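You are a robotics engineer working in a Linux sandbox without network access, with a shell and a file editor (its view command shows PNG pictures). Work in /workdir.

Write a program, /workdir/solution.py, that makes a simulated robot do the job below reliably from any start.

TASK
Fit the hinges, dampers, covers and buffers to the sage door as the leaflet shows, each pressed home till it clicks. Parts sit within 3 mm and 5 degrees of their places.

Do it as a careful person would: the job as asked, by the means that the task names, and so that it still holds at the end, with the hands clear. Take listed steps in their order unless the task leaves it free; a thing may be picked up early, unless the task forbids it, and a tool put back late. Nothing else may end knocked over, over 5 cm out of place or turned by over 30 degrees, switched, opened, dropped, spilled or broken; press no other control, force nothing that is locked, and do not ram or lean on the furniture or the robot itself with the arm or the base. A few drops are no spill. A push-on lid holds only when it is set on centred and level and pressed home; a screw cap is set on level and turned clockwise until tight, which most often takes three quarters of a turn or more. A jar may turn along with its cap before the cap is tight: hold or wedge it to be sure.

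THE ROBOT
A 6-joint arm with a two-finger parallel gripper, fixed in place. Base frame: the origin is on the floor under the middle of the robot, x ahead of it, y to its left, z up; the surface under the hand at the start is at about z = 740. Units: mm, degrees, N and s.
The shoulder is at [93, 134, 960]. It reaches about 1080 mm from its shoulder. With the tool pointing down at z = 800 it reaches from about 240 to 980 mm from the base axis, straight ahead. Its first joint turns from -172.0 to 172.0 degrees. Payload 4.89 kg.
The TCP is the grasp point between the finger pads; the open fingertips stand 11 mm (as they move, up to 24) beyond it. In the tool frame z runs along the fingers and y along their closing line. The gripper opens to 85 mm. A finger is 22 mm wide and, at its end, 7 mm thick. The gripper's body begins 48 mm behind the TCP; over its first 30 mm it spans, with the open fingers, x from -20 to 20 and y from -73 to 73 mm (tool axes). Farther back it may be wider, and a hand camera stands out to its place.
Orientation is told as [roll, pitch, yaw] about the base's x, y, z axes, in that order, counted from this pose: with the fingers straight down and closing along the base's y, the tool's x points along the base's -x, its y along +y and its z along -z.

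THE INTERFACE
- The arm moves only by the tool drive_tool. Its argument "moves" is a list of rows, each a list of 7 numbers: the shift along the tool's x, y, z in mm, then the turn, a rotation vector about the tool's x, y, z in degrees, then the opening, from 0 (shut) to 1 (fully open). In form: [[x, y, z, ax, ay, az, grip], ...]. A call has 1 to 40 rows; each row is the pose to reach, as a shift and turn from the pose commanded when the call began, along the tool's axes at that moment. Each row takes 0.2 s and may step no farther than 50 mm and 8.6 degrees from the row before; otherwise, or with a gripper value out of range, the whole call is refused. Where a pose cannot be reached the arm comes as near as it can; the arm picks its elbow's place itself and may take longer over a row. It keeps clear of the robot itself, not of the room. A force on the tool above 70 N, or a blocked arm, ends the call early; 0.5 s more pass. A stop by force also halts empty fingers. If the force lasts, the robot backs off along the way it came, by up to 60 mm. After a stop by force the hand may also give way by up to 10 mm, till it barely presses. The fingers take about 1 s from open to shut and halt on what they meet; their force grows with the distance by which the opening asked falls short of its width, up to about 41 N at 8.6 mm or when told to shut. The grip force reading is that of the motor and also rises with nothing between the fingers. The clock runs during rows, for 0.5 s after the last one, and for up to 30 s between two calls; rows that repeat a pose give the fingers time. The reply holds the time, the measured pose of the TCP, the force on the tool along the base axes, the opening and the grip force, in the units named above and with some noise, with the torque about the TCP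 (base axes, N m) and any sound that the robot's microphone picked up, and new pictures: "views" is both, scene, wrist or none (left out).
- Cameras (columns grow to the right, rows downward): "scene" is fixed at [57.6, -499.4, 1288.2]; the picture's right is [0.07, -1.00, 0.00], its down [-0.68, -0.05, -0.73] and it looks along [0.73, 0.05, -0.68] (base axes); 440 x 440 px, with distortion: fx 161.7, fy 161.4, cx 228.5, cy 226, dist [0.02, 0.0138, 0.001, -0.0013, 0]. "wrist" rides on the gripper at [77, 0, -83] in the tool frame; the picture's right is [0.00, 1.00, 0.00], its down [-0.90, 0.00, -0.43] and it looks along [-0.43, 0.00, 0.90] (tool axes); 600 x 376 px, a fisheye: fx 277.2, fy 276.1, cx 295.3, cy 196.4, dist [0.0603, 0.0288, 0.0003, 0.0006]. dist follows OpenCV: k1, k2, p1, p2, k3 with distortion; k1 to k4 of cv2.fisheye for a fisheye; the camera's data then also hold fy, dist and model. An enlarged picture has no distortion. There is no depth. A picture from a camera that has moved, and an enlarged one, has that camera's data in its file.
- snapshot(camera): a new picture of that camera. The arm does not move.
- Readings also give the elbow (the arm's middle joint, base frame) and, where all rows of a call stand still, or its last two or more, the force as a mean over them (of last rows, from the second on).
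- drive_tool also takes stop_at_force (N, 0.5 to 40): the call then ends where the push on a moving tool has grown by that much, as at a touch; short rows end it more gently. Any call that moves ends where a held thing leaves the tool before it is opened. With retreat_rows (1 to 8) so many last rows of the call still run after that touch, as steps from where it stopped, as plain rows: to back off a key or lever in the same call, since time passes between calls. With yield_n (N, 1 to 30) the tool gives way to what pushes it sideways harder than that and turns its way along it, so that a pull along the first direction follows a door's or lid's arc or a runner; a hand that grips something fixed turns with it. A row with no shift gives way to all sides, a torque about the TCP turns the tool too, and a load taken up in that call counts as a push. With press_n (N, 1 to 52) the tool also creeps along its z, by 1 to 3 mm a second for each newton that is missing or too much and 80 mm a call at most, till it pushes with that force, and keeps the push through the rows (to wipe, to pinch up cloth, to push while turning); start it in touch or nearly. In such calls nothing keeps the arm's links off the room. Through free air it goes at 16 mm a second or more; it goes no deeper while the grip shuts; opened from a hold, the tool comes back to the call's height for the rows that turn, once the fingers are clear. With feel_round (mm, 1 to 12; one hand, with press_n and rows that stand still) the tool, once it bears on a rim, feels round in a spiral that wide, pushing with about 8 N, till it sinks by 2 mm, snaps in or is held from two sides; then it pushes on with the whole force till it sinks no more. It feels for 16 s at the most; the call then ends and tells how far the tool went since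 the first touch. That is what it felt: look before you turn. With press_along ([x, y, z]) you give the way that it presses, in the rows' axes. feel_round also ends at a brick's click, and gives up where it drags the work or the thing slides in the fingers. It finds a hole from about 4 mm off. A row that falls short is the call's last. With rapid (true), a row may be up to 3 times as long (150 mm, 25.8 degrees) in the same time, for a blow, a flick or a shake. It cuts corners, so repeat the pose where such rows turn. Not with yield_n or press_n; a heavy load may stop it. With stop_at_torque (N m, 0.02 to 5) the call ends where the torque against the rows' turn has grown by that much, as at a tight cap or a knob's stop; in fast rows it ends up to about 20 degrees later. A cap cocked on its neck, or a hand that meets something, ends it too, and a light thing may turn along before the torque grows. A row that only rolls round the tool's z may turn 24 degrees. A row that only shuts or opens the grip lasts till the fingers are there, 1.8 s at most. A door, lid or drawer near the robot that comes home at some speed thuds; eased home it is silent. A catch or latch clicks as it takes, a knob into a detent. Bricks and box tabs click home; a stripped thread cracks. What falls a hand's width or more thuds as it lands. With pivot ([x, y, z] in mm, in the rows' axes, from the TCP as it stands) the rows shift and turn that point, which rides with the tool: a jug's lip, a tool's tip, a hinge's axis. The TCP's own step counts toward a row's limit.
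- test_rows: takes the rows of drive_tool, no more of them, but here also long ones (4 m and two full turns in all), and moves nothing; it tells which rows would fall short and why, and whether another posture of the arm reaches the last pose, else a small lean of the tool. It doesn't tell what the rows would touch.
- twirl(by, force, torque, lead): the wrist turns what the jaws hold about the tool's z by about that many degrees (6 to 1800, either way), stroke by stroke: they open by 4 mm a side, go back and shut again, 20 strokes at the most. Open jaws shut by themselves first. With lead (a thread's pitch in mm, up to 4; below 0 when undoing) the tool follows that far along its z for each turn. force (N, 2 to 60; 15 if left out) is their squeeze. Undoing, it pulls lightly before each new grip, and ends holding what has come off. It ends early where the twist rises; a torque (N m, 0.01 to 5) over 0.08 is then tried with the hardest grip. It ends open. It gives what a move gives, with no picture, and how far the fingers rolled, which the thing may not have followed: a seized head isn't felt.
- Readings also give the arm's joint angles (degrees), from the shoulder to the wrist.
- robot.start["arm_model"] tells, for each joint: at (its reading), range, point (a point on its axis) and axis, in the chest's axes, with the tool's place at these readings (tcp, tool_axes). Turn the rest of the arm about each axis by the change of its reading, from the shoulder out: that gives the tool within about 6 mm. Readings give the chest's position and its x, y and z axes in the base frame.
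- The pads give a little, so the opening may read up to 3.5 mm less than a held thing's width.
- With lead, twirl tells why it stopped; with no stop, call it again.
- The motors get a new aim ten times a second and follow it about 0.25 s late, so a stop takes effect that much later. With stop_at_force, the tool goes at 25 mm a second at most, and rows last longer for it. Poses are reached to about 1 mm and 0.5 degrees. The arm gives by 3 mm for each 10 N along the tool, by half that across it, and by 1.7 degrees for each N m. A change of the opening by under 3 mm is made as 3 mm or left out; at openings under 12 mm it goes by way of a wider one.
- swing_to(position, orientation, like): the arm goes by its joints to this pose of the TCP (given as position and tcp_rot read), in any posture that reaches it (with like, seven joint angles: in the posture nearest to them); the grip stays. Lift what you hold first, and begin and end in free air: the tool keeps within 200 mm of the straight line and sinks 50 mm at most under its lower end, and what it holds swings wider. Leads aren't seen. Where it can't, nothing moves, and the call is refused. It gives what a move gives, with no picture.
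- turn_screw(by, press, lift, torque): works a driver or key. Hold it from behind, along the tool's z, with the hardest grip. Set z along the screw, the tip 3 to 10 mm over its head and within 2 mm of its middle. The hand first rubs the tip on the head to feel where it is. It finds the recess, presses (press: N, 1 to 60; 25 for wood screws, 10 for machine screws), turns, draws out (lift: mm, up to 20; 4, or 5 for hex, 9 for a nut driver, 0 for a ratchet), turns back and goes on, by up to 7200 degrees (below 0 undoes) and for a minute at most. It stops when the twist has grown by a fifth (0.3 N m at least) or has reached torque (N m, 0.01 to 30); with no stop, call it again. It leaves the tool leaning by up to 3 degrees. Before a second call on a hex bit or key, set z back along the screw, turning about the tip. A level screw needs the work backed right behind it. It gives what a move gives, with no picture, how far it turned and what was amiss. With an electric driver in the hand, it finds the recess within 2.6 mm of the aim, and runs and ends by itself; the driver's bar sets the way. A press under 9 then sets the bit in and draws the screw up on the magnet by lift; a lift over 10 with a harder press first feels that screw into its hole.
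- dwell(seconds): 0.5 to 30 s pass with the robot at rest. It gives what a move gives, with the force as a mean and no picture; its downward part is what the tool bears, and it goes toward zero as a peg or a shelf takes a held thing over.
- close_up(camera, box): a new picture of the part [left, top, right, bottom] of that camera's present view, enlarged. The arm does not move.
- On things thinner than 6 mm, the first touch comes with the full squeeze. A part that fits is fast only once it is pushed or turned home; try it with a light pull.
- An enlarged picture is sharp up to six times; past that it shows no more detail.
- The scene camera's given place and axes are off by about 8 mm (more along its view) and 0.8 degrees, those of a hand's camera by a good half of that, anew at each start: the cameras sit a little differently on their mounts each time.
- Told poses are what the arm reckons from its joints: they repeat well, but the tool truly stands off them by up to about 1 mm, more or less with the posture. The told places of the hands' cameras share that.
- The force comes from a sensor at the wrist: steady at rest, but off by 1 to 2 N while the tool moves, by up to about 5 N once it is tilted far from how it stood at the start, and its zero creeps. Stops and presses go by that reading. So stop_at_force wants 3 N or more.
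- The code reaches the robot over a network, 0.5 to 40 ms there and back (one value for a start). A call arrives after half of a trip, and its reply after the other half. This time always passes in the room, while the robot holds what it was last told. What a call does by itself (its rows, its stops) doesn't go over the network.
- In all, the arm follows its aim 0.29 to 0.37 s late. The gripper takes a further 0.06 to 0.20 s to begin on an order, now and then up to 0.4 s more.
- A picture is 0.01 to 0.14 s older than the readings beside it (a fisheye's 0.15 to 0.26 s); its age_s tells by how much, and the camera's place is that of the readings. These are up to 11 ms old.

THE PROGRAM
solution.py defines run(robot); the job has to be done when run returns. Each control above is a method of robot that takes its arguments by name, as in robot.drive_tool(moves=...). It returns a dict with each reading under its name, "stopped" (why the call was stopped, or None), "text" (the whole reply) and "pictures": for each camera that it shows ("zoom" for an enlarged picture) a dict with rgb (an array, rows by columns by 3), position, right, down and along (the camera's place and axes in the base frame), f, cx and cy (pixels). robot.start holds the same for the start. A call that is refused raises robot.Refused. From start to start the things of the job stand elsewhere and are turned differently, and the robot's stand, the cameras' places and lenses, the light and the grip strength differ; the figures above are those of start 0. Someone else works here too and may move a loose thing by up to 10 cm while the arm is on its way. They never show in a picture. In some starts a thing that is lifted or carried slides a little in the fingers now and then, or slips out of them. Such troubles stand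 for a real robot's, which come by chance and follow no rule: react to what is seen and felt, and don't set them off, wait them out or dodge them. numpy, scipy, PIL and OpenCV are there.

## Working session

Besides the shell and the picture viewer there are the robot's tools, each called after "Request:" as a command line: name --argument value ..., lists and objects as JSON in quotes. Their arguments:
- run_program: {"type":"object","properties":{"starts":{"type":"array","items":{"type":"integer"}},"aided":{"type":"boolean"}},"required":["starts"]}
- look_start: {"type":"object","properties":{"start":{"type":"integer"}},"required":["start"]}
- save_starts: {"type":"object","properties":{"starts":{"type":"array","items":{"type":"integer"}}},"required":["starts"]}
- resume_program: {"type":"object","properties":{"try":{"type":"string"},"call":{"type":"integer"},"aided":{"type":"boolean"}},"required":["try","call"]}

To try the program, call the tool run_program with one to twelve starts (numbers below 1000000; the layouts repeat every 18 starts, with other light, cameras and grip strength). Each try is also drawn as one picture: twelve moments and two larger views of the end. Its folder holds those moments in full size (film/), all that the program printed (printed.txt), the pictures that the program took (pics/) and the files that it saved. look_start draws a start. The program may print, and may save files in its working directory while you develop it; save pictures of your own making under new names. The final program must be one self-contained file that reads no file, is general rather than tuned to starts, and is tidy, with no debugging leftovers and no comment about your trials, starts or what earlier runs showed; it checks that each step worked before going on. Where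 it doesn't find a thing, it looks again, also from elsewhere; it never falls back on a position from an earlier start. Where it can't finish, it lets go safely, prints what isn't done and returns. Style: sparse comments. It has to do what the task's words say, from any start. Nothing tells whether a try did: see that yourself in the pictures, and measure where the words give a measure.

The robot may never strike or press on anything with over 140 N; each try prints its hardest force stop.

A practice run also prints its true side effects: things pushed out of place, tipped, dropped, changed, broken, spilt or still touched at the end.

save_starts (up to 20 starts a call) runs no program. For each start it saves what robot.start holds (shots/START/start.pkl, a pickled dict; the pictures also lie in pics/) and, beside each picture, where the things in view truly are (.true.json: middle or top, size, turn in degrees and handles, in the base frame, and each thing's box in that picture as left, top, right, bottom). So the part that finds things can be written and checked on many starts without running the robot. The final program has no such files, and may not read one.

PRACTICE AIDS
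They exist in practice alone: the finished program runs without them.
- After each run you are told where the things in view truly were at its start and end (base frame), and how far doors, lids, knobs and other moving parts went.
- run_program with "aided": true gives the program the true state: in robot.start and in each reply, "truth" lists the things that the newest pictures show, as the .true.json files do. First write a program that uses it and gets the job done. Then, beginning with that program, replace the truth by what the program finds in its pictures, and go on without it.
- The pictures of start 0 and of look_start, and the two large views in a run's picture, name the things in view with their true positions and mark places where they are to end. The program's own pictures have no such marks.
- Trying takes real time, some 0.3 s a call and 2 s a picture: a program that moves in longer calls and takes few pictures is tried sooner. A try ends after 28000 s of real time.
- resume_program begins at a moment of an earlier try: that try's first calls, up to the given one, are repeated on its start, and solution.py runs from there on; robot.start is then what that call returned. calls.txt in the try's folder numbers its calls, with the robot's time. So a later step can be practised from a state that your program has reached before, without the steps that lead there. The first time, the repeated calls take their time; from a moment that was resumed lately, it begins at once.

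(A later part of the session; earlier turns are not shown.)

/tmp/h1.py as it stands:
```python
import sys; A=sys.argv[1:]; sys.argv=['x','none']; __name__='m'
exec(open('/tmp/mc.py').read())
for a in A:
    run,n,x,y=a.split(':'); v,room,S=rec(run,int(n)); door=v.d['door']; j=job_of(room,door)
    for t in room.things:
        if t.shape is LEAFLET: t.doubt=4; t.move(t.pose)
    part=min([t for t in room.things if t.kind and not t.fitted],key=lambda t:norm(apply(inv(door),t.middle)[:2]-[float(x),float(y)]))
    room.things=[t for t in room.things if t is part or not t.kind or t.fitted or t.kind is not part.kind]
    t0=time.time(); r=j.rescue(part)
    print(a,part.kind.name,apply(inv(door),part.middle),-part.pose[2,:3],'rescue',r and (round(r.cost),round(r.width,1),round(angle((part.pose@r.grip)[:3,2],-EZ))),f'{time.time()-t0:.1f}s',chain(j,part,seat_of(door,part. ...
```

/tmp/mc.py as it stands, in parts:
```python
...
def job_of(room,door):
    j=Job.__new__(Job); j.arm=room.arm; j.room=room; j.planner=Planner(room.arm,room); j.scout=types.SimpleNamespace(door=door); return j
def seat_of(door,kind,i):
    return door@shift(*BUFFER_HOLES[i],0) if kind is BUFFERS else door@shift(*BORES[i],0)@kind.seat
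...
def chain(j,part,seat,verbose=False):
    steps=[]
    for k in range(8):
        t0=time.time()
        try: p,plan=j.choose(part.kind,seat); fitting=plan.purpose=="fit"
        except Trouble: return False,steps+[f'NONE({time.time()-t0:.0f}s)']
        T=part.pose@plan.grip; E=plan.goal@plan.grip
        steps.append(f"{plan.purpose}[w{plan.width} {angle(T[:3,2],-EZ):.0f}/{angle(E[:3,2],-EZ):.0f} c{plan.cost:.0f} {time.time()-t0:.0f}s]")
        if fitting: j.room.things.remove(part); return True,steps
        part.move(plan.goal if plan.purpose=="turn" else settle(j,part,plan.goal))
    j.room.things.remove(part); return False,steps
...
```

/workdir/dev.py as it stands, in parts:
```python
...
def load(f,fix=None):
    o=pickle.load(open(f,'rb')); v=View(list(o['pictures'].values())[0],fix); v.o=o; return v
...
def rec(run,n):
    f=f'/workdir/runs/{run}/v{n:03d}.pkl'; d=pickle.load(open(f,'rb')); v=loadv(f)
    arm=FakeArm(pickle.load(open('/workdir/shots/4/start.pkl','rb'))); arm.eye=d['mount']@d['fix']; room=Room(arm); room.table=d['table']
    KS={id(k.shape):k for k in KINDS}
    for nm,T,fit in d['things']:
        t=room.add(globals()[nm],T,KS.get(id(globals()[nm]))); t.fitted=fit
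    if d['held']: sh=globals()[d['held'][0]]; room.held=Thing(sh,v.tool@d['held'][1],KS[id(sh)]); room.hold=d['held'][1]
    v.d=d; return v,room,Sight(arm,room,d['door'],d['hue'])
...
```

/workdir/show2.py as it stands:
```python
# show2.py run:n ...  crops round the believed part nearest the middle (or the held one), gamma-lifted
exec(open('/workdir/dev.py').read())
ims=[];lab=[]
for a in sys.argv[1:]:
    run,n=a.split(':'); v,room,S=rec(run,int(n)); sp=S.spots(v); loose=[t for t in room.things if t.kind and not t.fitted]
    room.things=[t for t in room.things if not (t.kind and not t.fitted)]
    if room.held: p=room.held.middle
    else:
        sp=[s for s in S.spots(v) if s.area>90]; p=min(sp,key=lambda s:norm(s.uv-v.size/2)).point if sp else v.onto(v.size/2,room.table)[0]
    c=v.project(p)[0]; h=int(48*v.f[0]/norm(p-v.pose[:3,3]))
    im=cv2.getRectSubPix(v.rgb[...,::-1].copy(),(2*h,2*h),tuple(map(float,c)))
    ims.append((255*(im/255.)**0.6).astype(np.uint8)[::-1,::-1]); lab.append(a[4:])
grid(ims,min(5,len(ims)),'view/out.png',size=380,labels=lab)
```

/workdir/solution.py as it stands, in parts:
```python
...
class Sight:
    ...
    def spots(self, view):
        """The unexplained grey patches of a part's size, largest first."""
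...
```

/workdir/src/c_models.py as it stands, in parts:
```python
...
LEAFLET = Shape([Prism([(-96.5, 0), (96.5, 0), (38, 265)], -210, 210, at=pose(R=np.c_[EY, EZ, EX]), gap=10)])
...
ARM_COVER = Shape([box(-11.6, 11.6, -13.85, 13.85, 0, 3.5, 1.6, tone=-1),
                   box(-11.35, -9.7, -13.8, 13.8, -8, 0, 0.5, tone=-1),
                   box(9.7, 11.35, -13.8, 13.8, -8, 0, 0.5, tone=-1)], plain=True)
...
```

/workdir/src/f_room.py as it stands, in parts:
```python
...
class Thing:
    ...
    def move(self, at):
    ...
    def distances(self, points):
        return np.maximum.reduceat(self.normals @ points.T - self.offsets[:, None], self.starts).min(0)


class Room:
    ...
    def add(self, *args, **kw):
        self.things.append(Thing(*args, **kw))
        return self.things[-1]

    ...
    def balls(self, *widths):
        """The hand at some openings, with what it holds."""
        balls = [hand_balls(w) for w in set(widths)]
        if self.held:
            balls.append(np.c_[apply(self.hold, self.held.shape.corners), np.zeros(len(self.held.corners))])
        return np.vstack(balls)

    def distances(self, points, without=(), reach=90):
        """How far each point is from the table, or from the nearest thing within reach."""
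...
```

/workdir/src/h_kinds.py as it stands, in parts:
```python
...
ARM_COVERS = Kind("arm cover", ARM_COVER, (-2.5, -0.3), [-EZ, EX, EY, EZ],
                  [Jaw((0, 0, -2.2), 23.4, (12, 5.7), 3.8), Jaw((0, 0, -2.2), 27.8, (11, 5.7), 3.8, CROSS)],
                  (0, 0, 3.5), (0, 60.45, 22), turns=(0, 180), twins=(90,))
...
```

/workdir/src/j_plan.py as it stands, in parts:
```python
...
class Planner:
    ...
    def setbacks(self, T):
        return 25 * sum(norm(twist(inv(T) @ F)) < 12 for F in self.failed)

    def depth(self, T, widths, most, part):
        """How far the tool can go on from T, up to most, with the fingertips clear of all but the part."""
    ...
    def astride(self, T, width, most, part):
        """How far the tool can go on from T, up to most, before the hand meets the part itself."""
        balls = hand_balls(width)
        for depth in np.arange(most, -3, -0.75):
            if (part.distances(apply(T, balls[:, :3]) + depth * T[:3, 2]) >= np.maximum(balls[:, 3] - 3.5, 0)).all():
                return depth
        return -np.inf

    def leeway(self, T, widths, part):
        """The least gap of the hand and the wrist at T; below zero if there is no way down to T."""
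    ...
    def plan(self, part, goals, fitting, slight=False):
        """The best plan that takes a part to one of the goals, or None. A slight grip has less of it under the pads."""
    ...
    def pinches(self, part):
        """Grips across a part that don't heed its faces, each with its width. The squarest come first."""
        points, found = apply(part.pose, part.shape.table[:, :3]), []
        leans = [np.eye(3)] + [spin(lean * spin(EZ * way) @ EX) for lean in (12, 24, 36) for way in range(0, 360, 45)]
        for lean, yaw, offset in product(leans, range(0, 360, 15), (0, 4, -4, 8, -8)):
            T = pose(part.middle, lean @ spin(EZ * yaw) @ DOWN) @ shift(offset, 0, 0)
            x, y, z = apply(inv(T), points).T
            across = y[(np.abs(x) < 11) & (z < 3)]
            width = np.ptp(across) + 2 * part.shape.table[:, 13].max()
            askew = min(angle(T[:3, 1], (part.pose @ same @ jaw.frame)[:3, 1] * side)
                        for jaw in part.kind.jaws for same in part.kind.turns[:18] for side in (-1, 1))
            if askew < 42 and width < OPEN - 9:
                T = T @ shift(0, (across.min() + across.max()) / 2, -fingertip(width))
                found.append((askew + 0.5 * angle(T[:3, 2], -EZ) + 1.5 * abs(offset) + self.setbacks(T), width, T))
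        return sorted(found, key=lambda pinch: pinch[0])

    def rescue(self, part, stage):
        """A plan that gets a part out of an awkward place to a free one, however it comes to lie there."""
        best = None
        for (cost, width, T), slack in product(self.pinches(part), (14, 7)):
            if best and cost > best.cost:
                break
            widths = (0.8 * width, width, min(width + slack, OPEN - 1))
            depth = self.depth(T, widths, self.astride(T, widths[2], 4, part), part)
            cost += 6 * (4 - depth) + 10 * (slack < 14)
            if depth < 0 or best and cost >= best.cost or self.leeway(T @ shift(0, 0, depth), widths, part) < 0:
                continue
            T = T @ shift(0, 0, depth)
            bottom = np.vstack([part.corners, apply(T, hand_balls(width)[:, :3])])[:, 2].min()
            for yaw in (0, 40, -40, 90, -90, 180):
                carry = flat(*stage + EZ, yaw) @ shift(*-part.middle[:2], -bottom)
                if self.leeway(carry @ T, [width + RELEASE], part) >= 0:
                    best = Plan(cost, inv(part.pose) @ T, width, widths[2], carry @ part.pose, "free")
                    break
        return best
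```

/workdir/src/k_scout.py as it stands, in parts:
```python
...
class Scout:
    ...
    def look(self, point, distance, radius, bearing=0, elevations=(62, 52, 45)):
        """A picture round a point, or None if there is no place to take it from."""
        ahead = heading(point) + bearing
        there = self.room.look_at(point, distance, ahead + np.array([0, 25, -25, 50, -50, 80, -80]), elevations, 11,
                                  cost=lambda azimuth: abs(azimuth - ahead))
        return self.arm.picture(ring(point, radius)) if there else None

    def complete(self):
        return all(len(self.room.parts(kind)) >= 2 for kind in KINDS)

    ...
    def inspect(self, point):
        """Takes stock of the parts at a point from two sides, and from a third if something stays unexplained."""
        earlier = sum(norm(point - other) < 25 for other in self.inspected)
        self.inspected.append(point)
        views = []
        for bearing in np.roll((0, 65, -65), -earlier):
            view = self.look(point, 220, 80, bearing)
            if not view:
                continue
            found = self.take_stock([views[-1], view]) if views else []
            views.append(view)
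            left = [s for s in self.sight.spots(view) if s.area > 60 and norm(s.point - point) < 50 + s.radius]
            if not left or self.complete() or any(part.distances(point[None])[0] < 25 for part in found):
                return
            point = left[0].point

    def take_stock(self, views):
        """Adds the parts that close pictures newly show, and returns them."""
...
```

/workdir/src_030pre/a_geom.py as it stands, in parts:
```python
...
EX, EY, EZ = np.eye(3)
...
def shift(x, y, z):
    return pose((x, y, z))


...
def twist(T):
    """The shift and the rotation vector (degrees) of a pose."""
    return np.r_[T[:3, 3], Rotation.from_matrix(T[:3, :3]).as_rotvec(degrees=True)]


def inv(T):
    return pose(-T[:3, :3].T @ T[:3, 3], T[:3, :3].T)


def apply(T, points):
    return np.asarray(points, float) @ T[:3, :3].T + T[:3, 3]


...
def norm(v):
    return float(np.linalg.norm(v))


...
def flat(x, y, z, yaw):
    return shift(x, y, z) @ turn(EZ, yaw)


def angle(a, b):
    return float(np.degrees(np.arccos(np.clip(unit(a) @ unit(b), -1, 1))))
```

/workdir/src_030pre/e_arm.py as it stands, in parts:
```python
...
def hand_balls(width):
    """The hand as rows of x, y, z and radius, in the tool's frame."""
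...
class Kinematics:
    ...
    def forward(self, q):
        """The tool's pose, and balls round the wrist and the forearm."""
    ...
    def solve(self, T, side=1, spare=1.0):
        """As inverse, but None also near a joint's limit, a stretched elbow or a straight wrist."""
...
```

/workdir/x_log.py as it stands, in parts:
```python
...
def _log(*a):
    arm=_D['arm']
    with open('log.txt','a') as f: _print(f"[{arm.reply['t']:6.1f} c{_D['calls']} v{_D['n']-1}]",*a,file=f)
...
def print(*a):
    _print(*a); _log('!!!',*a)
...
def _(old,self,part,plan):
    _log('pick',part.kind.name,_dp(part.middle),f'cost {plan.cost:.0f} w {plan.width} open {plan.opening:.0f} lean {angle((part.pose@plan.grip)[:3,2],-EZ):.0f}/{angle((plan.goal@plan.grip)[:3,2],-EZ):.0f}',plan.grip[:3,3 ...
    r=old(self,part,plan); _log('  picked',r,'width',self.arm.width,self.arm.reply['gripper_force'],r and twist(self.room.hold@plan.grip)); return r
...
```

```bash
cd /workdir && cat > /tmp/h2.py <<'EOF'
import sys; A=sys.argv[1:]; sys.argv=['x','none']; __name__='m'
exec(open('/tmp/mc.py').read())
NM={id(v):k for k,v in list(globals().items()) if isinstance(v,Shape)}
for a in A:
    run,n,x,y=a.split(':'); v,room,S=rec(run,int(n)); door=v.d['door']; j=job_of(room,door); P=j.planner
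    for t in room.things:
        if t.shape is LEAFLET: t.doubt=4; t.move(t.pose)
    part=min([t for t in room.things if t.kind and not t.fitted],key=lambda t:norm(apply(inv(door),t.middle)[:2]-[float(x),float(y)]))
    rows=[];cnt=[0,0,0,0]
    for cost,width,T in P.pinches(part):
        widths=(0.8*width,width,min(width+7,84)); d0=P.astride(T,widths[2],4,part); d=P.depth(T,widths,d0,part); cnt[0]+=1
        if d<-2.5: continue
        cnt[1]+=1; E=T@shift(0,0,d); q=room.arm.kin.solve(E,1)
        if q is None: continue
        cnt[2]+=1; balls=np.vstack([hand_balls(w) for w in widths]); balls=balls[balls[:,3]>0]; T_,links=room.arm.kin.forward(q)
        pts=np.vstack([apply(T_,balls[:,:3]),links[:,:3]]); rad=np.r_[balls[:,3],links[:,3]+5]
        gaps=room.distances(pts,[part])-rad; i=gaps.argmin(); who=min([t for t in room.things if t is not part],key=lambda t:t.distances(pts[i:i+1])[0])
        rows.append((min(gaps[i],3)+min(d,0),round(gaps[i],1),float(d),round(cost),round(width),round(angle(E[:3,2],-EZ)),NM[id(who.shape)],balls[i] if i<len(balls) else 'link',round(P.leeway(E,widths,part),1)))
    print(a,cnt)
    for r in sorted(rows,key=lambda r:-r[0])[:6]: print('  ',*r[1:])
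EOF
OMP_NUM_THREADS=1 python3 /tmp/h2.py 030_start124:63:68:164 030_start126:49:154:154 030_start128:304:-47:176
```

```text
030_start124:63:68:164 [2270, 90, 80, 0]
   1.9 -0.25 60 39 36 HINGE [  7.    48.18 -27.49   8.5 ] 1.9
   -0.4 0.5 58 43 36 HINGE [  7.    49.81 -28.03   8.5 ] -1
   1.3 -2.25 66 39 36 HINGE [  7.    48.14 -27.48   8.5 ] 1.3
   -0.1 -2.5 42 45 12 HINGE [  4.5  -32.98  -9.46   8.  ] -1
   -4.6 0.5 58 43 36 JIG [ 88.    0.  -98.   28.5] -1
   -4.5 -0.25 52 38 12 HINGE [ -7.   -44.08 -26.37   8.5 ] -1
030_start126:49:154:154 [2170, 532, 214, 0]
   2.8 -1.25 55 24 24 HINGE [ -7.   -40.55 -25.65   8.5 ] 2.8
   2.8 -1.25 55 24 24 HINGE [  7.    40.55 -25.65   8.5 ] 2.8
   4.3 -2.0 60 31 36 JIG [ -4.5  -25.92  -7.33   8.  ] 4.3
   4.3 -2.0 60 31 36 JIG [ 4.5  25.92 -7.33  8.  ] 4.3
   1.9 -2.25 49 24 24 HINGE [ -7.   -40.7  -25.68   8.5 ] 1.9
   1.9 -2.25 49 24 24 HINGE [  7.    40.7  -25.68   8.5 ] 1.9
030_start128:304:-47:176 [1400, 54, 28, 0]
   4.4 -0.25 31 32 12 LEAFLET [-52.   -7.  -84.    9.5] 4.4
   4.2 -0.5 36 35 12 LEAFLET [-52.    7.  -84.    9.5] 4.2
   5.6 -1.75 28 31 12 HINGE [  7.    49.05 -41.45   8.5 ] 5.6
   2.2 -2.25 35 35 12 HINGE [  7.    45.97 -26.85   8.5 ] 2.2
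   -2.7 0.0 14 30 12 HINGE [  7.    45.93 -40.15   8.5 ] -1
   -1.4 -1.5 8 30 0 HINGE [  7.    43.52 -26.24   8.5 ] -1
```

```bash
cd /workdir && python3 - <<'EOF'
def sub(path, old, new):
    s=open(path).read(); assert s.count(old)==1,(path,old,s.count(old)); open(path,'w').write(s.replace(old,new))
P='src/j_plan.py'
sub(P,'''        """Grips across a part that don't heed its faces, each with its width. The squarest come first."""''','''        """Grips across a part's middle that don't heed its faces, with their widths and least depths, the squarest first."""''')
sub(P,'''            across = y[(np.abs(x) < 11) & (z < 3)]
''','''            between = (np.abs(x) < 11) & (z < 3)
            across = y[between]
''')
sub(P,"+ self.setbacks(T), width, T))","+ self.setbacks(T),\n                              width, z[between].min() + 2.5, T))")
sub(P,"for (cost, width, T), slack in","for (cost, width, least, T), slack in")
sub(P,"if depth < 0 or best","if depth < least or best")
sub(P,'''        points, found = apply(part.pose, part.shape.table[:, :3]), []
''','''        points, found = apply(part.pose, part.shape.table[:, :3]), []
        lines = np.array([(part.pose @ same @ jaw.frame)[:3, 1] for jaw in part.kind.jaws for same in part.kind.turns])
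''')
sub(P,'''            askew = min(angle(T[:3, 1], (part.pose @ same @ jaw.frame)[:3, 1] * side)
                        for jaw in part.kind.jaws for same in part.kind.turns[:18] for side in (-1, 1))
''','''            askew = np.degrees(np.arccos(min(1, np.abs(lines @ T[:3, 1]).max())))
''')
EOF
sed -i 's/for cost,width,T in/for cost,width,_,T in/' /tmp/h2.py; sed -i 's/w{plan.width} /w{plan.width:.1f} /' /tmp/mc.py
OMP_NUM_THREADS=1 python3 /tmp/h1.py 030_start124:63:68:164 030_start126:49:154:154 030_start128:304:-47:176 026_start1:24:-216:94; grep -A12 "v111\] inspect" runs/030_start123/log.txt | cut -c1-150; grep -E "v6[5-9]|v7[0-2]" runs/026_start1/log.txt | grep -E "fit|pick|!!!" | cut -c1-150 | head -20
```

```text
030_start124:63:68:164 damper [ 67.87 164.22 -31.58] [ 0.4  -0.   -0.92] rescue (96, np.float64(39.4), 36) 3.7s (True, ['free[w39.4 36/36 c96 4s]', 'fit[w23.4 0/0 c34 0s]'])
030_start126:49:154:154 cup cover [154.23 154.24 -29.79] [ 0.36 -0.12  0.93] rescue (91, np.float64(24.1), 24) 4.7s (True, ['free[w24.1 24/24 c91 6s]', 'turn[w67.6 40/50 c96 1s]', 'turn[w67.6 30/60 c110 1s]', 'fit[w67.6 0/0 c27 0s]'])
030_start128:304:-47:176 arm cover [-47.34 175.86 -32.08] [-0.85 -0.01  0.53] rescue (57, np.float64(31.9), 12) 1.5s (False, ['free[w31.9 12/12 c57 3s]', 'turn[w27.8 0/0 c47 3s]', 'turn[w27.8 60/30 c108 2s]', 'turn[w23.4 0/0 c24 1s]', 'turn[w23.4 0/0 c24 0s]', 'turn[w23.4 0/0 c24 1s]', 'turn[w23.4 0/0 c24 0s]', 'turn[w23.4 0/0 c24 1s]'])
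026_start1:24:-216:94 buffer [-216.23   94.49  -39.83] [ 1. -0. -0.] rescue (48, np.float64(14.4), 12) 1.6s (True, ['free[w14.4 12/12 c48 4s]', 'fit[w12.3 10/80 c146 0s]'])
[ 883.6 c508 v111] inspect [-227.8  184.4    2. ]
[ 890.1 c514 v114] inspect [-225.3  156.2  -38. ]
[ 895.4 c520 v117] inspect [-226.1  156.5  -38. ]
[ 897.0 c522 v118] inspect [-524.6   59.7  -38. ]
[ 899.1 c524 v119] inspect [-487.7    6.5  -38. ]
[ 900.4 c526 v120] survey 0
[ 913.7 c538 v126] inspect [-226.2  156.2  -38. ]
[ 917.9 c542 v128]   identify [-225.5  156.7  -38. ] 120 7 0.01 -> ('buffer', array([-225.7,  157.3,  -37.1]), array([-0.04, -0.43,  0.9 ])) 0.9 2.0s
[ 917.9 c542 v128] stock {'hinge': 2, 'cup cover': 2, 'damper': 2, 'arm cover': 2, 'buffer': 2}
[ 917.9 c542 v128] !!! right buffer: no buffer to be had
[ 927.4 c543 v128] inspect [-225.7  157.3  -38. ]
[ 933.0 c549 v131] inspect [-225.2  154.8  -38. ]
[ 936.7 c553 v133] inspect [-520.7   55.3  -38. ]
[ 650.0 c390 v65]   fit BUFFER [ 1.44  0.03  0.27 -0.01  0.1  -0.04] 0.94
[ 650.0 c390 v65] !!! right buffer: no buffer to be had
[ 656.6 c393 v66] pick buffer [-216.4   94.1  -39.8] cost 132 w 12.3 open 21 lean 0/0 [-20.15  -5.79   9.99]
[ 661.7 c395 v67]   fit BUFFER [-0.    1.21 -0.81  7.45  0.    0.  ] 0.67
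[ 661.7 c395 v67]   picked False width 22.0 0.0 False
[ 661.7 c395 v67] pick buffer [-214.9   94.   -39.8] cost 122 w 12.3 open 32 lean 0/0 [-20.15  -5.79   9.99]
[ 664.6 c397 v68]   fit BUFFER [-0.    0.28  0.27  7.39  0.    0.  ] 0.86
[ 664.6 c397 v68]   picked False width 32.8 0.0 False
[ 664.6 c397 v68] pick buffer [-214.9   93.6  -39.8] cost 122 w 12.3 open 32 lean 0/0 [-20.15  -5.79   9.99]
[ 667.4 c399 v69]   fit BUFFER [-0.    0.33  0.12  2.05  0.    0.  ] 0.9
[ 672.6 c402 v69]   fit BUFFER [-0.    0.02 -0.01  0.18  0.   -0.  ] 0.92
[ 676.8 c405 v69]   picked True width 13.6 41.0 [-0.95 -0.    0.07  0.    0.3   0.  ]
[ 690.5 c413 v70] pick buffer [2.7 2.  0.2] cost 146 w 12.3 open 32 lean 10/80 [-20.25   0.    15.81]
[ 693.8 c415 v71]   fit BUFFER [-0.   -0.18 -0.01  0.19 -0.   -0.  ] 0.94
[ 698.9 c418 v71]   fit BUFFER [-0.   -0.   -0.04  0.   -0.   -0.  ] 0.94
[ 702.9 c421 v71]   picked True width 12.4 40.8 [-0.15  0.   -0.41 -0.   -0.3  -0.  ]
[ 708.1 c423 v72]   fit BUFFER_HOLE [-0.15 -0.06 -0.    0.   -0.    0.  ] 1.0
```

```bash
cd /workdir && cat > /tmp/h3.py <<'EOF'
import sys; A=sys.argv[1:]; sys.argv=['x','none']; __name__='m'
exec(open('/tmp/mc.py').read())
NM={id(v):k for k,v in list(globals().items()) if isinstance(v,Shape)}
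for run,n in (('030_start123',88),('030_start128',304)):
    v,room,S=rec(run,int(n)); door=v.d['door']; j=job_of(room,door); P=j.planner
    for t in room.things: print(NM[id(t.shape)],t.fitted,twist(inv(door)@t.pose))
    part=room.add(ARM_COVER,door@flat(0,0,-6,0)@ARM_COVERS.rests[0],ARM_COVERS)
    for i in (0,1): r=P.plan(part,[seat_of(door,ARM_COVERS,i)],True); print(r and r.cost)
EOF
OMP_NUM_THREADS=1 python3 /tmp/h3.py
```

```text
JIG False [0. 0. 0. 0. 0. 0.]
REST False [-365.19    2.61  -46.17   -0.03   -0.01   -0.87]
LEAFLET False [-93.23 312.98 -46.    -0.     0.    17.58]
ARM_COVER False [ 230.14 -110.23  -38.03    0.     -0.    -99.98]
BUFFER False [  66.75 -195.8   -39.87  -49.96   79.58   49.96]
BUFFER False [-357.07  203.54  -39.84  -95.5    47.63   95.5 ]
HINGE True [-109.06   87.71   -0.      0.      0.      0.29]
HINGE True [111.03  87.97   0.     0.     0.    -0.36]
CUP_COVER True [-109.75   74.02    3.5     0.     -0.      0.45]
CUP_COVER True [111.02  75.23   3.5    0.     0.    -0.42]
DAMPER True [-109.2   116.06   22.      0.      0.      0.29]
DAMPER True [111.21 116.31  22.     0.     0.    -0.36]
ARM_COVER False [ 23.68 233.15 -32.82  71.11  -9.16 149.8 ]
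37.81591554608471
None
JIG False [0. 0. 0. 0. 0. 0.]
REST False [-344.64   -6.06  -46.24   -0.05   -0.01   -0.13]
LEAFLET False [ 54.13 273.37 -46.01  -0.    -0.    -2.21]
ARM_COVER False [ 261.91 -196.12  -38.82   -0.87   -1.76  -35.35]
BUFFER False [-296.76 -135.85  -40.47  -23.53   88.38   23.2 ]
BUFFER False [-361.38  -93.88  -39.84   40.17   83.35  -40.17]
HINGE True [-108.95   87.71   -0.      0.      0.     -0.67]
HINGE True [111.37  86.46   0.    -0.    -0.    -0.03]
CUP_COVER False [  0.  -82.    3.5   0.    0.   -0. ]
DAMPER True [-108.62  116.06   22.      0.      0.     -0.67]
DAMPER True [111.39 114.81  22.    -0.    -0.    -0.03]
ARM_COVER False [-47.26 177.76 -33.28 -93.91 -91.62 -52.63]
None
None
```

```bash
cd /workdir && python3 - <<'EOF'
def sub(path, old, new):
    s=open(path).read(); assert s.count(old)==1,(path,old,s.count(old)); open(path,'w').write(s.replace(old,new))
sub('src/k_scout.py','''        earlier = sum(norm(point - other) < 25 for other in self.inspected)
        self.inspected.append(point)
        views = []
        for bearing in np.roll((0, 65, -65), -earlier):
            view = self.look(point, 220, 80, bearing)
            if not view:
                continue
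            found = self.take_stock([views[-1], view]) if views else []
            views.append(view)
            left = [s for s in self.sight.spots(view) if s.area > 60 and norm(s.point - point) < 50 + s.radius]
            if not left or self.complete() or any(part.distances(point[None])[0] < 25 for part in found):
                return
            point = left[0].point
''','''        def unexplained(view):
            return [s for s in self.sight.spots(view) if s.area > 60 and norm(s.point - point) < 50 + s.radius]

        earlier = sum(norm(point - other) < 25 for other in self.inspected)
        self.inspected.append(point)
        views = []
        for bearing in np.roll((0, 65, -65), -earlier):
            view = self.look(point, 220, 80, bearing)
            if not view:
                continue
            views = views[-1:] + [view] if unexplained(view) else [view] + views[-1:]
            found = self.take_stock(views) if len(views) > 1 else []
            left = unexplained(views[-1])
            if not left or self.complete() or any(part.distances(point[None])[0] < 25 for part in found):
                return
            point = left[0].point
''')
sub('x_log.py',"_log('pick',part.kind.name,","_log('pick',plan.purpose,part.kind.name,")
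sub('x_log.py',"w {plan.width} open","w {plan.width:.1f} open")
EOF
./mk.sh x_log.py x_drop.py; python3 -c "import ast;ast.parse(open('solution.py').read())"; sed -n '/def back_off/,/def hover/p' src/l_hand.py
```

```text
    def back_off(self):
        """Leaves the hand empty and in free air."""
        arm, room, part = self.arm, self.room, self.room.held
        if not part:
            return self.rise(30)
        if self.holds():
            try:
                self.rise(30)
                self.set_down(self.source, part.pose)
            except Trouble:
                while self.holds() and arm.tool[2, 3] > room.table and not arm.stopped:
                    self.touch(shift(0, 0, -40) @ arm.tool, 0, 4)
        if room.held:
            self.let_go()
        room.lose(part)

    def hover(self, goal, depth):
```

Request:
run_program --starts '[129,130,131,132,134,145]' --aided true

```text
start 129: the program ran to its end; ended at 813 s after 477 calls; force stops 0; side effects: none; picture: runs/031_start129/film.png
truly, at the start (base frame, mm): press-in hinge middle [831.0, 642.0, 770.0], turned -69.0 degrees; press-in hinge middle [748.0, 451.0, 755.0], turned 84.0 degrees; cup cover middle [835.0, -155.0, 744.0], turned -160.0 degrees; cup cover middle [730.0, -118.0, 744.0], turned -6.0 degrees; hinge damper middle [503.0, -274.0, 750.0], turned -81.0 degrees; hinge damper middle [638.0, -168.0, 750.0], turned 15.0 degrees; arm cover middle [643.0, -233.0, 745.0], turned -90.0 degrees; arm cover middle [733.0, -60.0, 745.0], turned -67.0 degrees; door buffer middle [437.0, 475.0, 746.0], turned -91.0 degrees; door buffer middle [606.0, 566.0, 746.0], turned 173.0 degrees; bored sage door middle [685.0, 200.0, 776.0], turned -90.0 degrees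; hinge rest middle [781.0, 562.0, 756.0], turned -82.0 degrees
truly, at the end (base frame, mm): press-in hinge middle [801.0, 90.0, 793.0], turned -90.0 degrees; press-in hinge middle [801.0, 310.0, 793.0], turned -90.0 degrees; cup cover middle [760.0, 310.0, 790.0], turned -90.0 degrees; cup cover middle [760.0, 90.0, 790.0], turned -90.0 degrees; hinge damper middle [797.0, 310.0, 811.0], turned -90.0 degrees; hinge damper middle [797.0, 90.0, 811.0], turned -90.0 degrees; arm cover middle [833.0, 310.0, 806.0], turned 90.0 degrees; arm cover middle [833.0, 90.0, 806.0], turned 90.0 degrees; door buffer middle [599.0, 51.0, 787.0], turned 141.0 degrees; door buffer middle [600.0, 351.0, 787.0], turned 83.0 degrees; bored sage door middle [685.0, 201.0, 776.0], turned -90.0 degrees
right hinge: the arm was stopped on its way
right hinge: the hinge slipped out
left cup cover: the arm was stopped on its way
right cup cover: the arm was stopped on its way
left damper: the arm was stopped on its way
right damper: the arm was stopped on its way
left arm cover: the arm was stopped on its way
right arm cover: the arm was stopped on its way
left buffer: the arm was stopped on its way
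right buffer: the arm was stopped on its way
all parts are fitted

start 130: the program ran to its end; ended at 837 s after 524 calls; force stops 0; side effects: none; picture: runs/031_start130/film.png
truly, at the start (base frame, mm): press-in hinge middle [822.0, 578.0, 756.0], turned -177.0 degrees; press-in hinge middle [516.0, 499.0, 753.0], turned 54.0 degrees; cup cover middle [681.0, -190.0, 744.0], turned -73.0 degrees; cup cover middle [612.0, -325.0, 744.0], turned 1.0 degrees; hinge damper middle [427.0, 4.0, 750.0], turned 111.0 degrees; hinge damper middle [841.0, -161.0, 750.0], turned 41.0 degrees; arm cover middle [506.0, 76.0, 745.0], turned 3.0 degrees; arm cover middle [754.0, -339.0, 745.0], turned 144.0 degrees; door buffer middle [761.0, 402.0, 746.0], turned 68.0 degrees; door buffer middle [493.0, 356.0, 746.0], turned -169.0 degrees
truly, at the end (base frame, mm): press-in hinge middle [800.0, 41.0, 793.0], turned -90.0 degrees; press-in hinge middle [800.0, 261.0, 793.0], turned -90.0 degrees; cup cover middle [759.0, 41.0, 790.0], turned -90.0 degrees; cup cover middle [759.0, 261.0, 790.0], turned -90.0 degrees; hinge damper middle [796.0, 261.0, 811.0], turned -90.0 degrees; hinge damper middle [796.0, 41.0, 811.0], turned -90.0 degrees; arm cover middle [832.0, 41.0, 806.0], turned -90.0 degrees; arm cover middle [832.0, 261.0, 806.0], turned -90.0 degrees; door buffer middle [599.0, 1.0, 787.0], turned 102.0 degrees; door buffer middle [600.0, 301.0, 787.0], turned -64.0 degrees; bored sage door middle [684.0, 151.0, 776.0], turned -90.0 degrees; hinge leaflet middle [985.0, 248.0, 873.0], turned -91.0 degrees
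right hinge: the arm was stopped on its way
left cup cover: the arm was stopped on its way
right cup cover: the arm was stopped on its way
left damper: the arm was stopped on its way
right arm cover: the arm was stopped on its way
left buffer: the buffer slipped out
left buffer: the arm was stopped on its way
left buffer: the buffer isn't where it was
right buffer: the arm was stopped on its way
all parts are fitted

start 131: the program ran to its end; ended at 854 s after 499 calls; force stops 0; side effects: none; picture: runs/031_start131/film.png
truly, at the start (base frame, mm): press-in hinge middle [894.0, 456.0, 770.0], turned 124.0 degrees; press-in hinge middle [615.0, 419.0, 753.0], turned 6.0 degrees; cup cover middle [505.0, 6.0, 744.0], turned 132.0 degrees; cup cover middle [566.0, -94.0, 744.0], turned -127.0 degrees; hinge damper middle [813.0, -170.0, 750.0], turned 0.0 degrees; hinge damper middle [815.0, -240.0, 750.0], turned 141.0 degrees; arm cover middle [721.0, -133.0, 745.0], turned 75.0 degrees; arm cover middle [669.0, -236.0, 745.0], turned 53.0 degrees
truly, at the end (base frame, mm): press-in hinge middle [901.0, -10.0, 793.0], turned -90.0 degrees; press-in hinge middle [900.0, 210.0, 793.0], turned -90.0 degrees; cup cover middle [859.0, 210.0, 790.0], turned -90.0 degrees; cup cover middle [860.0, -10.0, 790.0], turned -90.0 degrees; hinge damper middle [897.0, -10.0, 811.0], turned -90.0 degrees; hinge damper middle [896.0, 210.0, 811.0], turned -90.0 degrees; arm cover middle [933.0, -10.0, 806.0], turned 90.0 degrees; arm cover middle [932.0, 210.0, 806.0], turned -90.0 degrees; door buffer middle [699.0, 249.0, 787.0], turned 80.0 degrees; door buffer middle [700.0, -51.0, 787.0], turned 14.0 degrees; bored sage door middle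 [785.0, 100.0, 776.0], turned -90.0 degrees; hinge leaflet middle [1085.0, 2.0, 873.0], turned -80.0 degrees
right hinge: the arm was stopped on its way
left cup cover: the arm was stopped on its way
left cup cover: the cup cover isn't where it was
right cup cover: the fingers missed the cup cover
right cup cover: the arm was stopped on its way
left damper: the arm was stopped on its way
right damper: the arm was stopped on its way
right damper: the damper isn't where it was
left arm cover: the arm was stopped on its way
right arm cover: the arm was stopped on its way
left buffer: the arm was stopped on its way
right buffer: the arm was stopped on its way
all parts are fitted

start 132: the program ran to its end; ended at 988 s after 589 calls; force stops 0; side effects: none; picture: runs/031_start132/film.png
truly, at the start (base frame, mm): press-in hinge middle [818.0, 446.0, 765.0], turned 114.0 degrees; press-in hinge middle [784.0, 600.0, 753.0], turned -79.0 degrees; cup cover middle [646.0, -176.0, 744.0], turned 139.0 degrees; cup cover middle [779.0, -183.0, 744.0], turned -134.0 degrees; hinge damper middle [516.0, 33.0, 750.0], turned 126.0 degrees; hinge damper middle [736.0, -253.0, 750.0], turned 112.0 degrees; arm cover middle [554.0, -299.0, 745.0], turned 58.0 degrees; door buffer middle [623.0, 357.0, 746.0], turned 105.0 degrees; door buffer middle [524.0, 218.0, 746.0], turned 164.0 degrees; bored sage door middle [685.0, 100.0, 776.0], turned -90.0 degrees
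truly, at the end (base frame, mm): press-in hinge middle [801.0, 209.0, 793.0], turned -90.0 degrees; press-in hinge middle [800.0, -11.0, 793.0], turned -90.0 degrees; cup cover middle [759.0, -11.0, 790.0], turned -90.0 degrees; cup cover middle [760.0, 209.0, 790.0], turned -90.0 degrees; hinge damper middle [796.0, -11.0, 811.0], turned -90.0 degrees; hinge damper middle [797.0, 209.0, 811.0], turned -91.0 degrees; arm cover middle [833.0, 209.0, 806.0], turned 90.0 degrees; arm cover middle [832.0, -11.0, 806.0], turned 90.0 degrees; door buffer middle [599.0, -50.0, 787.0], turned -79.0 degrees; door buffer middle [600.0, 250.0, 787.0], turned 118.0 degrees; bored sage door middle [685.0, 100.0, 776.0], turned -90.0 degrees
left hinge: the arm was stopped on its way
left hinge: the hinge slipped out
right hinge: the hinge isn't where it was
right hinge: the hinge slipped out
left cup cover: the arm was stopped on its way
left damper: the arm was stopped on its way
left arm cover: the arm was stopped on its way
right arm cover: no arm cover to be had
right arm cover: the arm was stopped on its way
left buffer: the arm was stopped on its way
left buffer: the arm was stopped on its way
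left buffer: the buffer didn't find its seat
right buffer: the arm was stopped on its way
all parts are fitted

start 134: the program ran to its end; ended at 1034 s after 598 calls; force stops 0; side effects: none; picture: runs/031_start134/film.png
truly, at the start (base frame, mm): press-in hinge middle [351.0, 780.0, 765.0], turned -135.0 degrees; press-in hinge middle [196.0, 948.0, 753.0], turned -48.0 degrees; cup cover middle [508.0, 351.0, 744.0], turned -168.0 degrees; hinge damper middle [621.0, 222.0, 750.0], turned -117.0 degrees; hinge damper middle [716.0, 410.0, 750.0], turned 69.0 degrees; arm cover middle [677.0, 269.0, 745.0], turned 115.0 degrees; arm cover middle [788.0, 230.0, 745.0], turned -92.0 degrees; door buffer middle [345.0, 562.0, 748.0], turned -135.0 degrees; door buffer middle [188.0, 590.0, 746.0], turned 80.0 degrees; bored sage door middle [520.0, 590.0, 776.0], turned -45.0 degrees
truly, at the end (base frame, mm): press-in hinge middle [524.0, 751.0, 793.0], turned -45.0 degrees; press-in hinge middle [680.0, 595.0, 793.0], turned -45.0 degrees; cup cover middle [651.0, 566.0, 790.0], turned -45.0 degrees; cup cover middle [495.0, 722.0, 790.0], turned -45.0 degrees; hinge damper middle [522.0, 748.0, 811.0], turned -45.0 degrees; hinge damper middle [677.0, 593.0, 811.0], turned -45.0 degrees; arm cover middle [703.0, 618.0, 806.0], turned 135.0 degrees; arm cover middle [547.0, 773.0, 806.0], turned 135.0 degrees; door buffer middle [566.0, 425.0, 787.0], turned -149.0 degrees; door buffer middle [354.0, 637.0, 787.0], turned -176.0 degrees; bored sage door middle [520.0, 591.0, 776.0], turned -45.0 degrees
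left hinge: the arm was stopped on its way
right hinge: the arm was stopped on its way
left cup cover: the arm was stopped on its way
right cup cover: no cup cover to be had
right cup cover: the arm was stopped on its way
right cup cover: the cup cover isn't where it was
left damper: the arm was stopped on its way
right damper: the arm was stopped on its way
left arm cover: the arm was stopped on its way
right arm cover: the arm was stopped on its way
left buffer: the arm was stopped on its way
left buffer: the arm was stopped on its way
right buffer: the arm was stopped on its way
right buffer: the arm was stopped on its way
all parts are fitted

start 145: the program ran to its end; ended at 1386 s after 736 calls; force stops 0; side effects: none; picture: runs/031_start145/film.png
truly, at the start (base frame, mm): press-in hinge middle [265.0, 871.0, 762.0], turned -27.0 degrees; press-in hinge middle [153.0, 603.0, 753.0], turned 20.0 degrees; cup cover middle [710.0, 358.0, 744.0], turned -52.0 degrees; cup cover middle [915.0, 293.0, 744.0], turned 34.0 degrees; hinge damper middle [594.0, 169.0, 750.0], turned -23.0 degrees; hinge damper middle [767.0, 253.0, 750.0], turned -44.0 degrees; arm cover middle [810.0, 395.0, 745.0], turned -99.0 degrees; arm cover middle [764.0, 189.0, 745.0], turned -42.0 degrees; door buffer middle [397.0, 703.0, 748.0], turned 127.0 degrees; door buffer middle [304.0, 460.0, 748.0], turned -134.0 degrees; hinge rest middle [267.0, 759.0, 756.0], turned -57.0 degrees; bored sage door middle [484.0, 484.0, 776.0], turned -45.0 degrees
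truly, at the end (base frame, mm): press-in hinge middle [644.0, 489.0, 793.0], turned -45.0 degrees; press-in hinge middle [489.0, 644.0, 793.0], turned -45.0 degrees; cup cover middle [615.0, 460.0, 790.0], turned -45.0 degrees; cup cover middle [460.0, 615.0, 790.0], turned -45.0 degrees; hinge damper middle [486.0, 641.0, 811.0], turned -45.0 degrees; hinge damper middle [641.0, 486.0, 811.0], turned -45.0 degrees; arm cover middle [667.0, 511.0, 806.0], turned 135.0 degrees; arm cover middle [511.0, 667.0, 806.0], turned 135.0 degrees; door buffer middle [401.0, 708.0, 746.0], turned 121.0 degrees; door buffer middle [318.0, 531.0, 787.0], turned -61.0 degrees; bored sage door middle [484.0, 484.0, 776.0], turned -45.0 degrees; hinge leaflet middle [697.0, 720.0, 873.0], turned -31.0 degrees
right hinge: the arm was stopped on its way
right cup cover: the arm was stopped on its way
left damper: the arm was stopped on its way
right damper: the arm was stopped on its way
left arm cover: the arm was stopped on its way
right arm cover: the arm was stopped on its way
left buffer: the arm was stopped on its way
right buffer: the fingers missed the buffer
right buffer: the fingers missed the buffer
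right buffer: the fingers missed the buffer
right buffer: the fingers missed the buffer
right buffer: the fingers missed the buffer
right buffer: the fingers missed the buffer
right buffer: the fingers missed the buffer
right buffer: the fingers missed the buffer
right buffer: the fingers missed the buffer
right buffer: the fingers missed the buffer
right buffer: the fingers missed the buffer
right buffer: the fingers missed the buffer
right buffer: the fingers missed the buffer
right buffer: the fingers missed the buffer
right buffer: the fingers missed the buffer
right buffer: the fingers missed the buffer
right buffer: the fingers missed the buffer
right buffer: the fingers missed the buffer
right buffer: the fingers missed the buffer
not fitted: right buffer
```

```bash
cd /workdir; awk '/===== right buffer/{p=1} p' runs/031_start145/log.txt | sed 's/array//g; s/  */ /g' | cut -c1-170 | head -50; grep "identify.*buffer" runs/031_start145/log.txt | head -3 | cut -c1-200; python3 - <<'EOF'
import pickle,glob
for f in sorted(glob.glob('/workdir/runs/031_start145/v0[0-3]*.pkl'))[:30]:
    d=pickle.load(open(f,'rb'))
    for o in d['truth'] or []:
        if o['name']=='door buffer': print(f[-8:],o)
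    if f.endswith('v012.pkl'): break
EOF
```

```text
[ 953.8 c501 v105] ===== right buffer
[ 953.8 c501 v105] pick free buffer [-215.7 93.3 -37.6] cost 37 w 14.4 open 28 lean 0/0 [-25.1 -0.71 -2.58]
[ 961.2 c503 v106] fit BUFFER [-0.86 -0.1 0.56 6.17 0.48 -0.38] 0.85
[ 961.2 c503 v106] picked False width 28.0 0.0 False
[ 961.2 c503 v106] pick free buffer [-216.1 92.8 -36.8] cost 29 w 14.1 open 28 lean 12/12 [-23.13 -4.89 1.17]
[ 969.2 c506 v107] fit BUFFER [ 0.48 -0.08 -1.44 1.18 5.79 -0.43] 0.91
[ 975.5 c510 v107] STOP stopped in row 2: the held thing left the tool; the commanded pose is now the measured one [-0.53 0.03 3.25]
[ 977.2 c511 v107] !!! right buffer: the fingers missed the buffer
[ 978.5 c512 v107] inspect [-215.1 94. -38. ]
[ 983.6 c516 v109] identify [-217.9 96.6 -38. ] 148 8 -0.25 -> ('buffer', ([-217.1, 98.2, -39.8]), ([ 1., -0., 0.])) 0.96 0.3s
[ 983.6 c516 v109] pick free buffer [-217.1 98.2 -39.8] cost 50 w 14.5 open 28 lean 12/12 [-25.86 -5.21 0.64]
[ 989.7 c518 v110] fit BUFFER [-0. 0.23 -0.24 -0.44 0. -0. ] 1.0
[ 998.4 c523 v110] !!! right buffer: the fingers missed the buffer
[ 999.6 c524 v110] inspect [-216.7 98.2 -38. ]
[1004.4 c528 v112] identify [-219.2 98.4 -38. ] 122 9 -0.19 -> ('buffer', ([-217.9, 98.7, -39.8]), ([ 1., -0., 0.])) 0.84 1.1s
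[1004.4 c528 v112] pick free buffer [-217.9 98.7 -39.8] cost 49 w 14.2 open 28 lean 12/12 [-26.09 -5.39 0.87]
[1011.7 c530 v113] fit BUFFER [-0. -0.13 -0.53 -0.61 0. 0. ] 1.0
[1020.1 c535 v113] !!! right buffer: the fingers missed the buffer
[1021.4 c536 v113] inspect [-217.6 99.2 -38. ]
[1026.6 c540 v115] identify [-218.6 97.6 -38. ] 150 8 -0.25 -> ('buffer', ([-217.8, 98.8, -39.7]), ([ 1., -0., -0.])) 0.98 0.3s
[1026.6 c540 v115] pick free buffer [-217.8 98.8 -39.7] cost 52 w 14.3 open 28 lean 12/12 [-25.01 -4.1 8.73]
[1033.0 c542 v116] fit BUFFER [-0. -0.02 0.26 -0.3 -0. 0. ] 1.0
[1041.6 c547 v116] !!! right buffer: the fingers missed the buffer
[1042.8 c548 v116] inspect [-218. 98.6 -38. ]
[1046.3 c552 v118] identify [-217.3 96.1 -38. ] 148 8 -0.38 -> ('buffer', ([-216.5, 97.3, -39.8]), ([ 1., -0., 0.])) 0.93 0.5s
[1046.3 c552 v118] pick free buffer [-216.5 97.3 -39.8] cost 55 w 14.0 open 28 lean 24/24 [-24.36 -10.79 0.96]
[1053.6 c554 v119] fit BUFFER [-0.01 -0.08 -0.85 -1.07 0. 0. ] 0.99
[1058.8 c557 v119] touch -0.75 lat [ 0.34 -0.21] True
[1058.8 c557 v119] fit BUFFER [-0.01 0.29 -0.51 -0.05 -0. 0. ] 0.99
[1063.6 c560 v119] !!! right buffer: the fingers missed the buffer
[1064.9 c561 v119] inspect [-215.4 98.2 -38. ]
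[1069.6 c565 v121] identify [-219.2 98.2 -38. ] 124 8 -0.2 -> ('buffer', ([-218.1, 98.5, -39.8]), ([ 1., -0., 0.])) 0.9 0.5s
[1069.6 c565 v121] pick free buffer [-218.1 98.5 -39.8] cost 51 w 14.8 open 29 lean 12/12 [-25.49 -4.58 4.67]
[1076.5 c567 v122] fit BUFFER [-0.01 -0.08 -0.03 0.6 0. -0. ] 1.0
[1084.9 c572 v122] !!! right buffer: the fingers missed the buffer
[1086.1 c573 v122] inspect [-218.2 98.6 -38. ]
[1091.3 c577 v124] identify [-218.7 97.2 -38. ] 150 8 -0.34 -> ('buffer', ([-218.1, 98.8, -39.7]), ([ 1., -0., -0.])) 0.97 0.5s
[1091.3 c577 v124] pick free buffer [-218.1 98.8 -39.7] cost 44 w 14.1 open 28 lean 12/12 [-25.56 -4.67 4.07]
[1097.5 c579 v125] fit BUFFER [-0. 0.3 -0.14 0.3 -0. -0. ] 1.0
[1106.3 c584 v125] !!! right buffer: the fingers missed the buffer
[1107.6 c585 v125] inspect [-217.8 98.7 -38. ]
[1111.3 c589 v127] identify [-216.5 95.4 -38. ] 150 8 -0.33 -> ('buffer', ([-215.9, 97.2, -39.8]), ([ 1., -0., 0.])) 0.97 0.5s
[1111.3 c589 v127] pick free buffer [-215.9 97.2 -39.8] cost 60 w 15.3 open 29 lean 12/12 [-25.91 -5.4 4.12]
[1119.7 c591 v128] fit BUFFER [-0. 0.13 -0.33 0.67 0. -0. ] 1.0
[1128.2 c596 v128] !!! right buffer: the fingers missed the buffer
[1129.4 c597 v128] inspect [-215.6 97.4 -38. ]
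[1133.3 c601 v130] identify [-211.8 96.5 -29. ] 109 8 -0.26 -> ('buffer', ([-216.2, 97.3, -39.8]), ([ 1., -0., -0.])) 0.91 0.6s
[1133.3 c601 v130] pick free buffer [-216.2 97.3 -39.8] cost 47 w 14.0 open 28 lean 12/12 [-26.07 -5.32 2.53]
[1140.4 c603 v131] fit BUFFER [-0. 0.03 -1.16 2.56 0. -0. ] 0.99
[1148.7 c608 v131] !!! right buffer: the fingers missed the buffer
[ 156.8 c53 v24]   identify [-109.3 -145.3  -38. ] 127 7 -0.07 -> ('buffer', array([-110. , -144.9,  -38. ]), array([-0.,  0.,  1.])) 0.92 0.4s
[ 161.5 c57 v26]   identify [-213.6   91.7  -29. ] 117 8 -0.48 -> ('buffer', array([-215.7,   93.3,  -37.6]), array([0.99, 0.04, 0.15])) 0.84 3.6s
[ 870.1 c462 v101]   identify [-185.6 -189.   -38. ] 133 7 0.07 -> ('buffer', array([-186.7, -188.8,  -38. ]), array([-0., -0.,  1.])) 1.0 0.5s
v000.pkl {'name': 'door buffer', 'centre': [397.0, 703.0, 748.0], 'size': [12.0, 12.0, 16.0], 'yaw': 127.0, 'tilt': 114, 'foot_top_z': [737.0, 759.0]}
v000.pkl {'name': 'door buffer', 'centre': [304.0, 460.0, 748.0], 'size': [12.0, 12.0, 16.0], 'yaw': -134.0, 'tilt': 180, 'foot_top_z': [740.0, 756.0]}
v001.pkl {'name': 'door buffer', 'centre': [397.0, 703.0, 748.0], 'size': [12.0, 12.0, 16.0], 'yaw': 127.0, 'tilt': 114, 'foot_top_z': [737.0, 759.0]}
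v001.pkl {'name': 'door buffer', 'centre': [304.0, 460.0, 748.0], 'size': [12.0, 12.0, 16.0], 'yaw': -134.0, 'tilt': 180, 'foot_top_z': [740.0, 756.0]}
v002.pkl {'name': 'door buffer', 'centre': [397.0, 703.0, 748.0], 'size': [12.0, 12.0, 16.0], 'yaw': 127.0, 'tilt': 114, 'foot_top_z': [737.0, 759.0]}
v002.pkl {'name': 'door buffer', 'centre': [304.0, 460.0, 748.0], 'size': [12.0, 12.0, 16.0], 'yaw': -134.0, 'tilt': 180, 'foot_top_z': [740.0, 756.0]}
v003.pkl {'name': 'door buffer', 'centre': [397.0, 703.0, 748.0], 'size': [12.0, 12.0, 16.0], 'yaw': 127.0, 'tilt': 114, 'foot_top_z': [737.0, 759.0]}
v003.pkl {'name': 'door buffer', 'centre': [304.0, 460.0, 748.0], 'size': [12.0, 12.0, 16.0], 'yaw': -134.0, 'tilt': 180, 'foot_top_z': [740.0, 756.0]}
v004.pkl {'name': 'door buffer', 'centre': [397.0, 703.0, 748.0], 'size': [12.0, 12.0, 16.0], 'yaw': 127.0, 'tilt': 114, 'foot_top_z': [737.0, 759.0]}
v004.pkl {'name': 'door buffer', 'centre': [304.0, 460.0, 748.0], 'size': [12.0, 12.0, 16.0], 'yaw': -134.0, 'tilt': 180, 'foot_top_z': [740.0, 756.0]}
v005.pkl {'name': 'door buffer', 'centre': [397.0, 703.0, 748.0], 'size': [12.0, 12.0, 16.0], 'yaw': 127.0, 'tilt': 114, 'foot_top_z': [737.0, 759.0]}
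v005.pkl {'name': 'door buffer', 'centre': [304.0, 460.0, 748.0], 'size': [12.0, 12.0, 16.0], 'yaw': -134.0, 'tilt': 180, 'foot_top_z': [740.0, 756.0]}
v006.pkl {'name': 'door buffer', 'centre': [397.0, 703.0, 748.0], 'size': [12.0, 12.0, 16.0], 'yaw': 127.0, 'tilt': 114, 'foot_top_z': [737.0, 759.0]}
v006.pkl {'name': 'door buffer', 'centre': [304.0, 460.0, 748.0], 'size': [12.0, 12.0, 16.0], 'yaw': -134.0, 'tilt': 180, 'foot_top_z': [740.0, 756.0]}
v007.pkl {'name': 'door buffer', 'centre': [397.0, 703.0, 748.0], 'size': [12.0, 12.0, 16.0], 'yaw': 127.0, 'tilt': 114, 'foot_top_z': [737.0, 759.0]}
v007.pkl {'name': 'door buffer', 'centre': [304.0, 460.0, 748.0], 'size': [12.0, 12.0, 16.0], 'yaw': -134.0, 'tilt': 180, 'foot_top_z': [740.0, 756.0]}
v008.pkl {'name': 'door buffer', 'centre': [397.0, 703.0, 748.0], 'size': [12.0, 12.0, 16.0], 'yaw': 127.0, 'tilt': 114, 'foot_top_z': [737.0, 759.0]}
v008.pkl {'name': 'door buffer', 'centre': [304.0, 460.0, 748.0], 'size': [12.0, 12.0, 16.0], 'yaw': -134.0, 'tilt': 180, 'foot_top_z': [740.0, 756.0]}
v009.pkl {'name': 'door buffer', 'centre': [397.0, 703.0, 748.0], 'size': [12.0, 12.0, 16.0], 'yaw': 127.0, 'tilt': 114, 'foot_top_z': [737.0, 759.0]}
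v009.pkl {'name': 'door buffer', 'centre': [304.0, 460.0, 748.0], 'size': [12.0, 12.0, 16.0], 'yaw': -134.0, 'tilt': 180, 'foot_top_z': [740.0, 756.0]}
v010.pkl {'name': 'door buffer', 'centre': [397.0, 703.0, 748.0], 'size': [12.0, 12.0, 16.0], 'yaw': 127.0, 'tilt': 114, 'foot_top_z': [737.0, 759.0]}
v010.pkl {'name': 'door buffer', 'centre': [304.0, 460.0, 748.0], 'size': [12.0, 12.0, 16.0], 'yaw': -134.0, 'tilt': 180, 'foot_top_z': [740.0, 756.0]}
v011.pkl {'name': 'door buffer', 'centre': [397.0, 703.0, 748.0], 'size': [12.0, 12.0, 16.0], 'yaw': 127.0, 'tilt': 114, 'foot_top_z': [737.0, 759.0]}
v011.pkl {'name': 'door buffer', 'centre': [304.0, 460.0, 748.0], 'size': [12.0, 12.0, 16.0], 'yaw': -134.0, 'tilt': 180, 'foot_top_z': [740.0, 756.0]}
v012.pkl {'name': 'door buffer', 'centre': [397.0, 703.0, 748.0], 'size': [12.0, 12.0, 16.0], 'yaw': 127.0, 'tilt': 114, 'foot_top_z': [737.0, 759.0]}
v012.pkl {'name': 'door buffer', 'centre': [304.0, 460.0, 748.0], 'size': [12.0, 12.0, 16.0], 'yaw': -134.0, 'tilt': 180, 'foot_top_z': [740.0, 756.0]}
```

```bash
cd /workdir && sed -n '505,526p' runs/031_start145/calls.txt | cut -c1-260; python3 show2.py 031_start145:107 031_start145:110 031_start145:113 031_start145:116 031_start145:119
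```

```text
505 969.2 s drive_tool
506 969.2 s close_up
507 970.4 s drive_tool
508 972.6 s drive_tool
509 974.1 s drive_tool
510 975.5 s drive_tool
511 977.2 s drive_tool
512 978.5 s drive_tool
513 980.6 s drive_tool
514 980.6 s close_up
515 983.6 s drive_tool
516 983.6 s close_up
517 989.7 s drive_tool
518 989.7 s close_up
519 990.9 s drive_tool
520 993.1 s drive_tool
521 994.6 s drive_tool
522 996.5 s drive_tool
523 998.4 s drive_tool
524 999.6 s drive_tool
525 1002.1 s drive_tool
526 1002.1 s close_up
```

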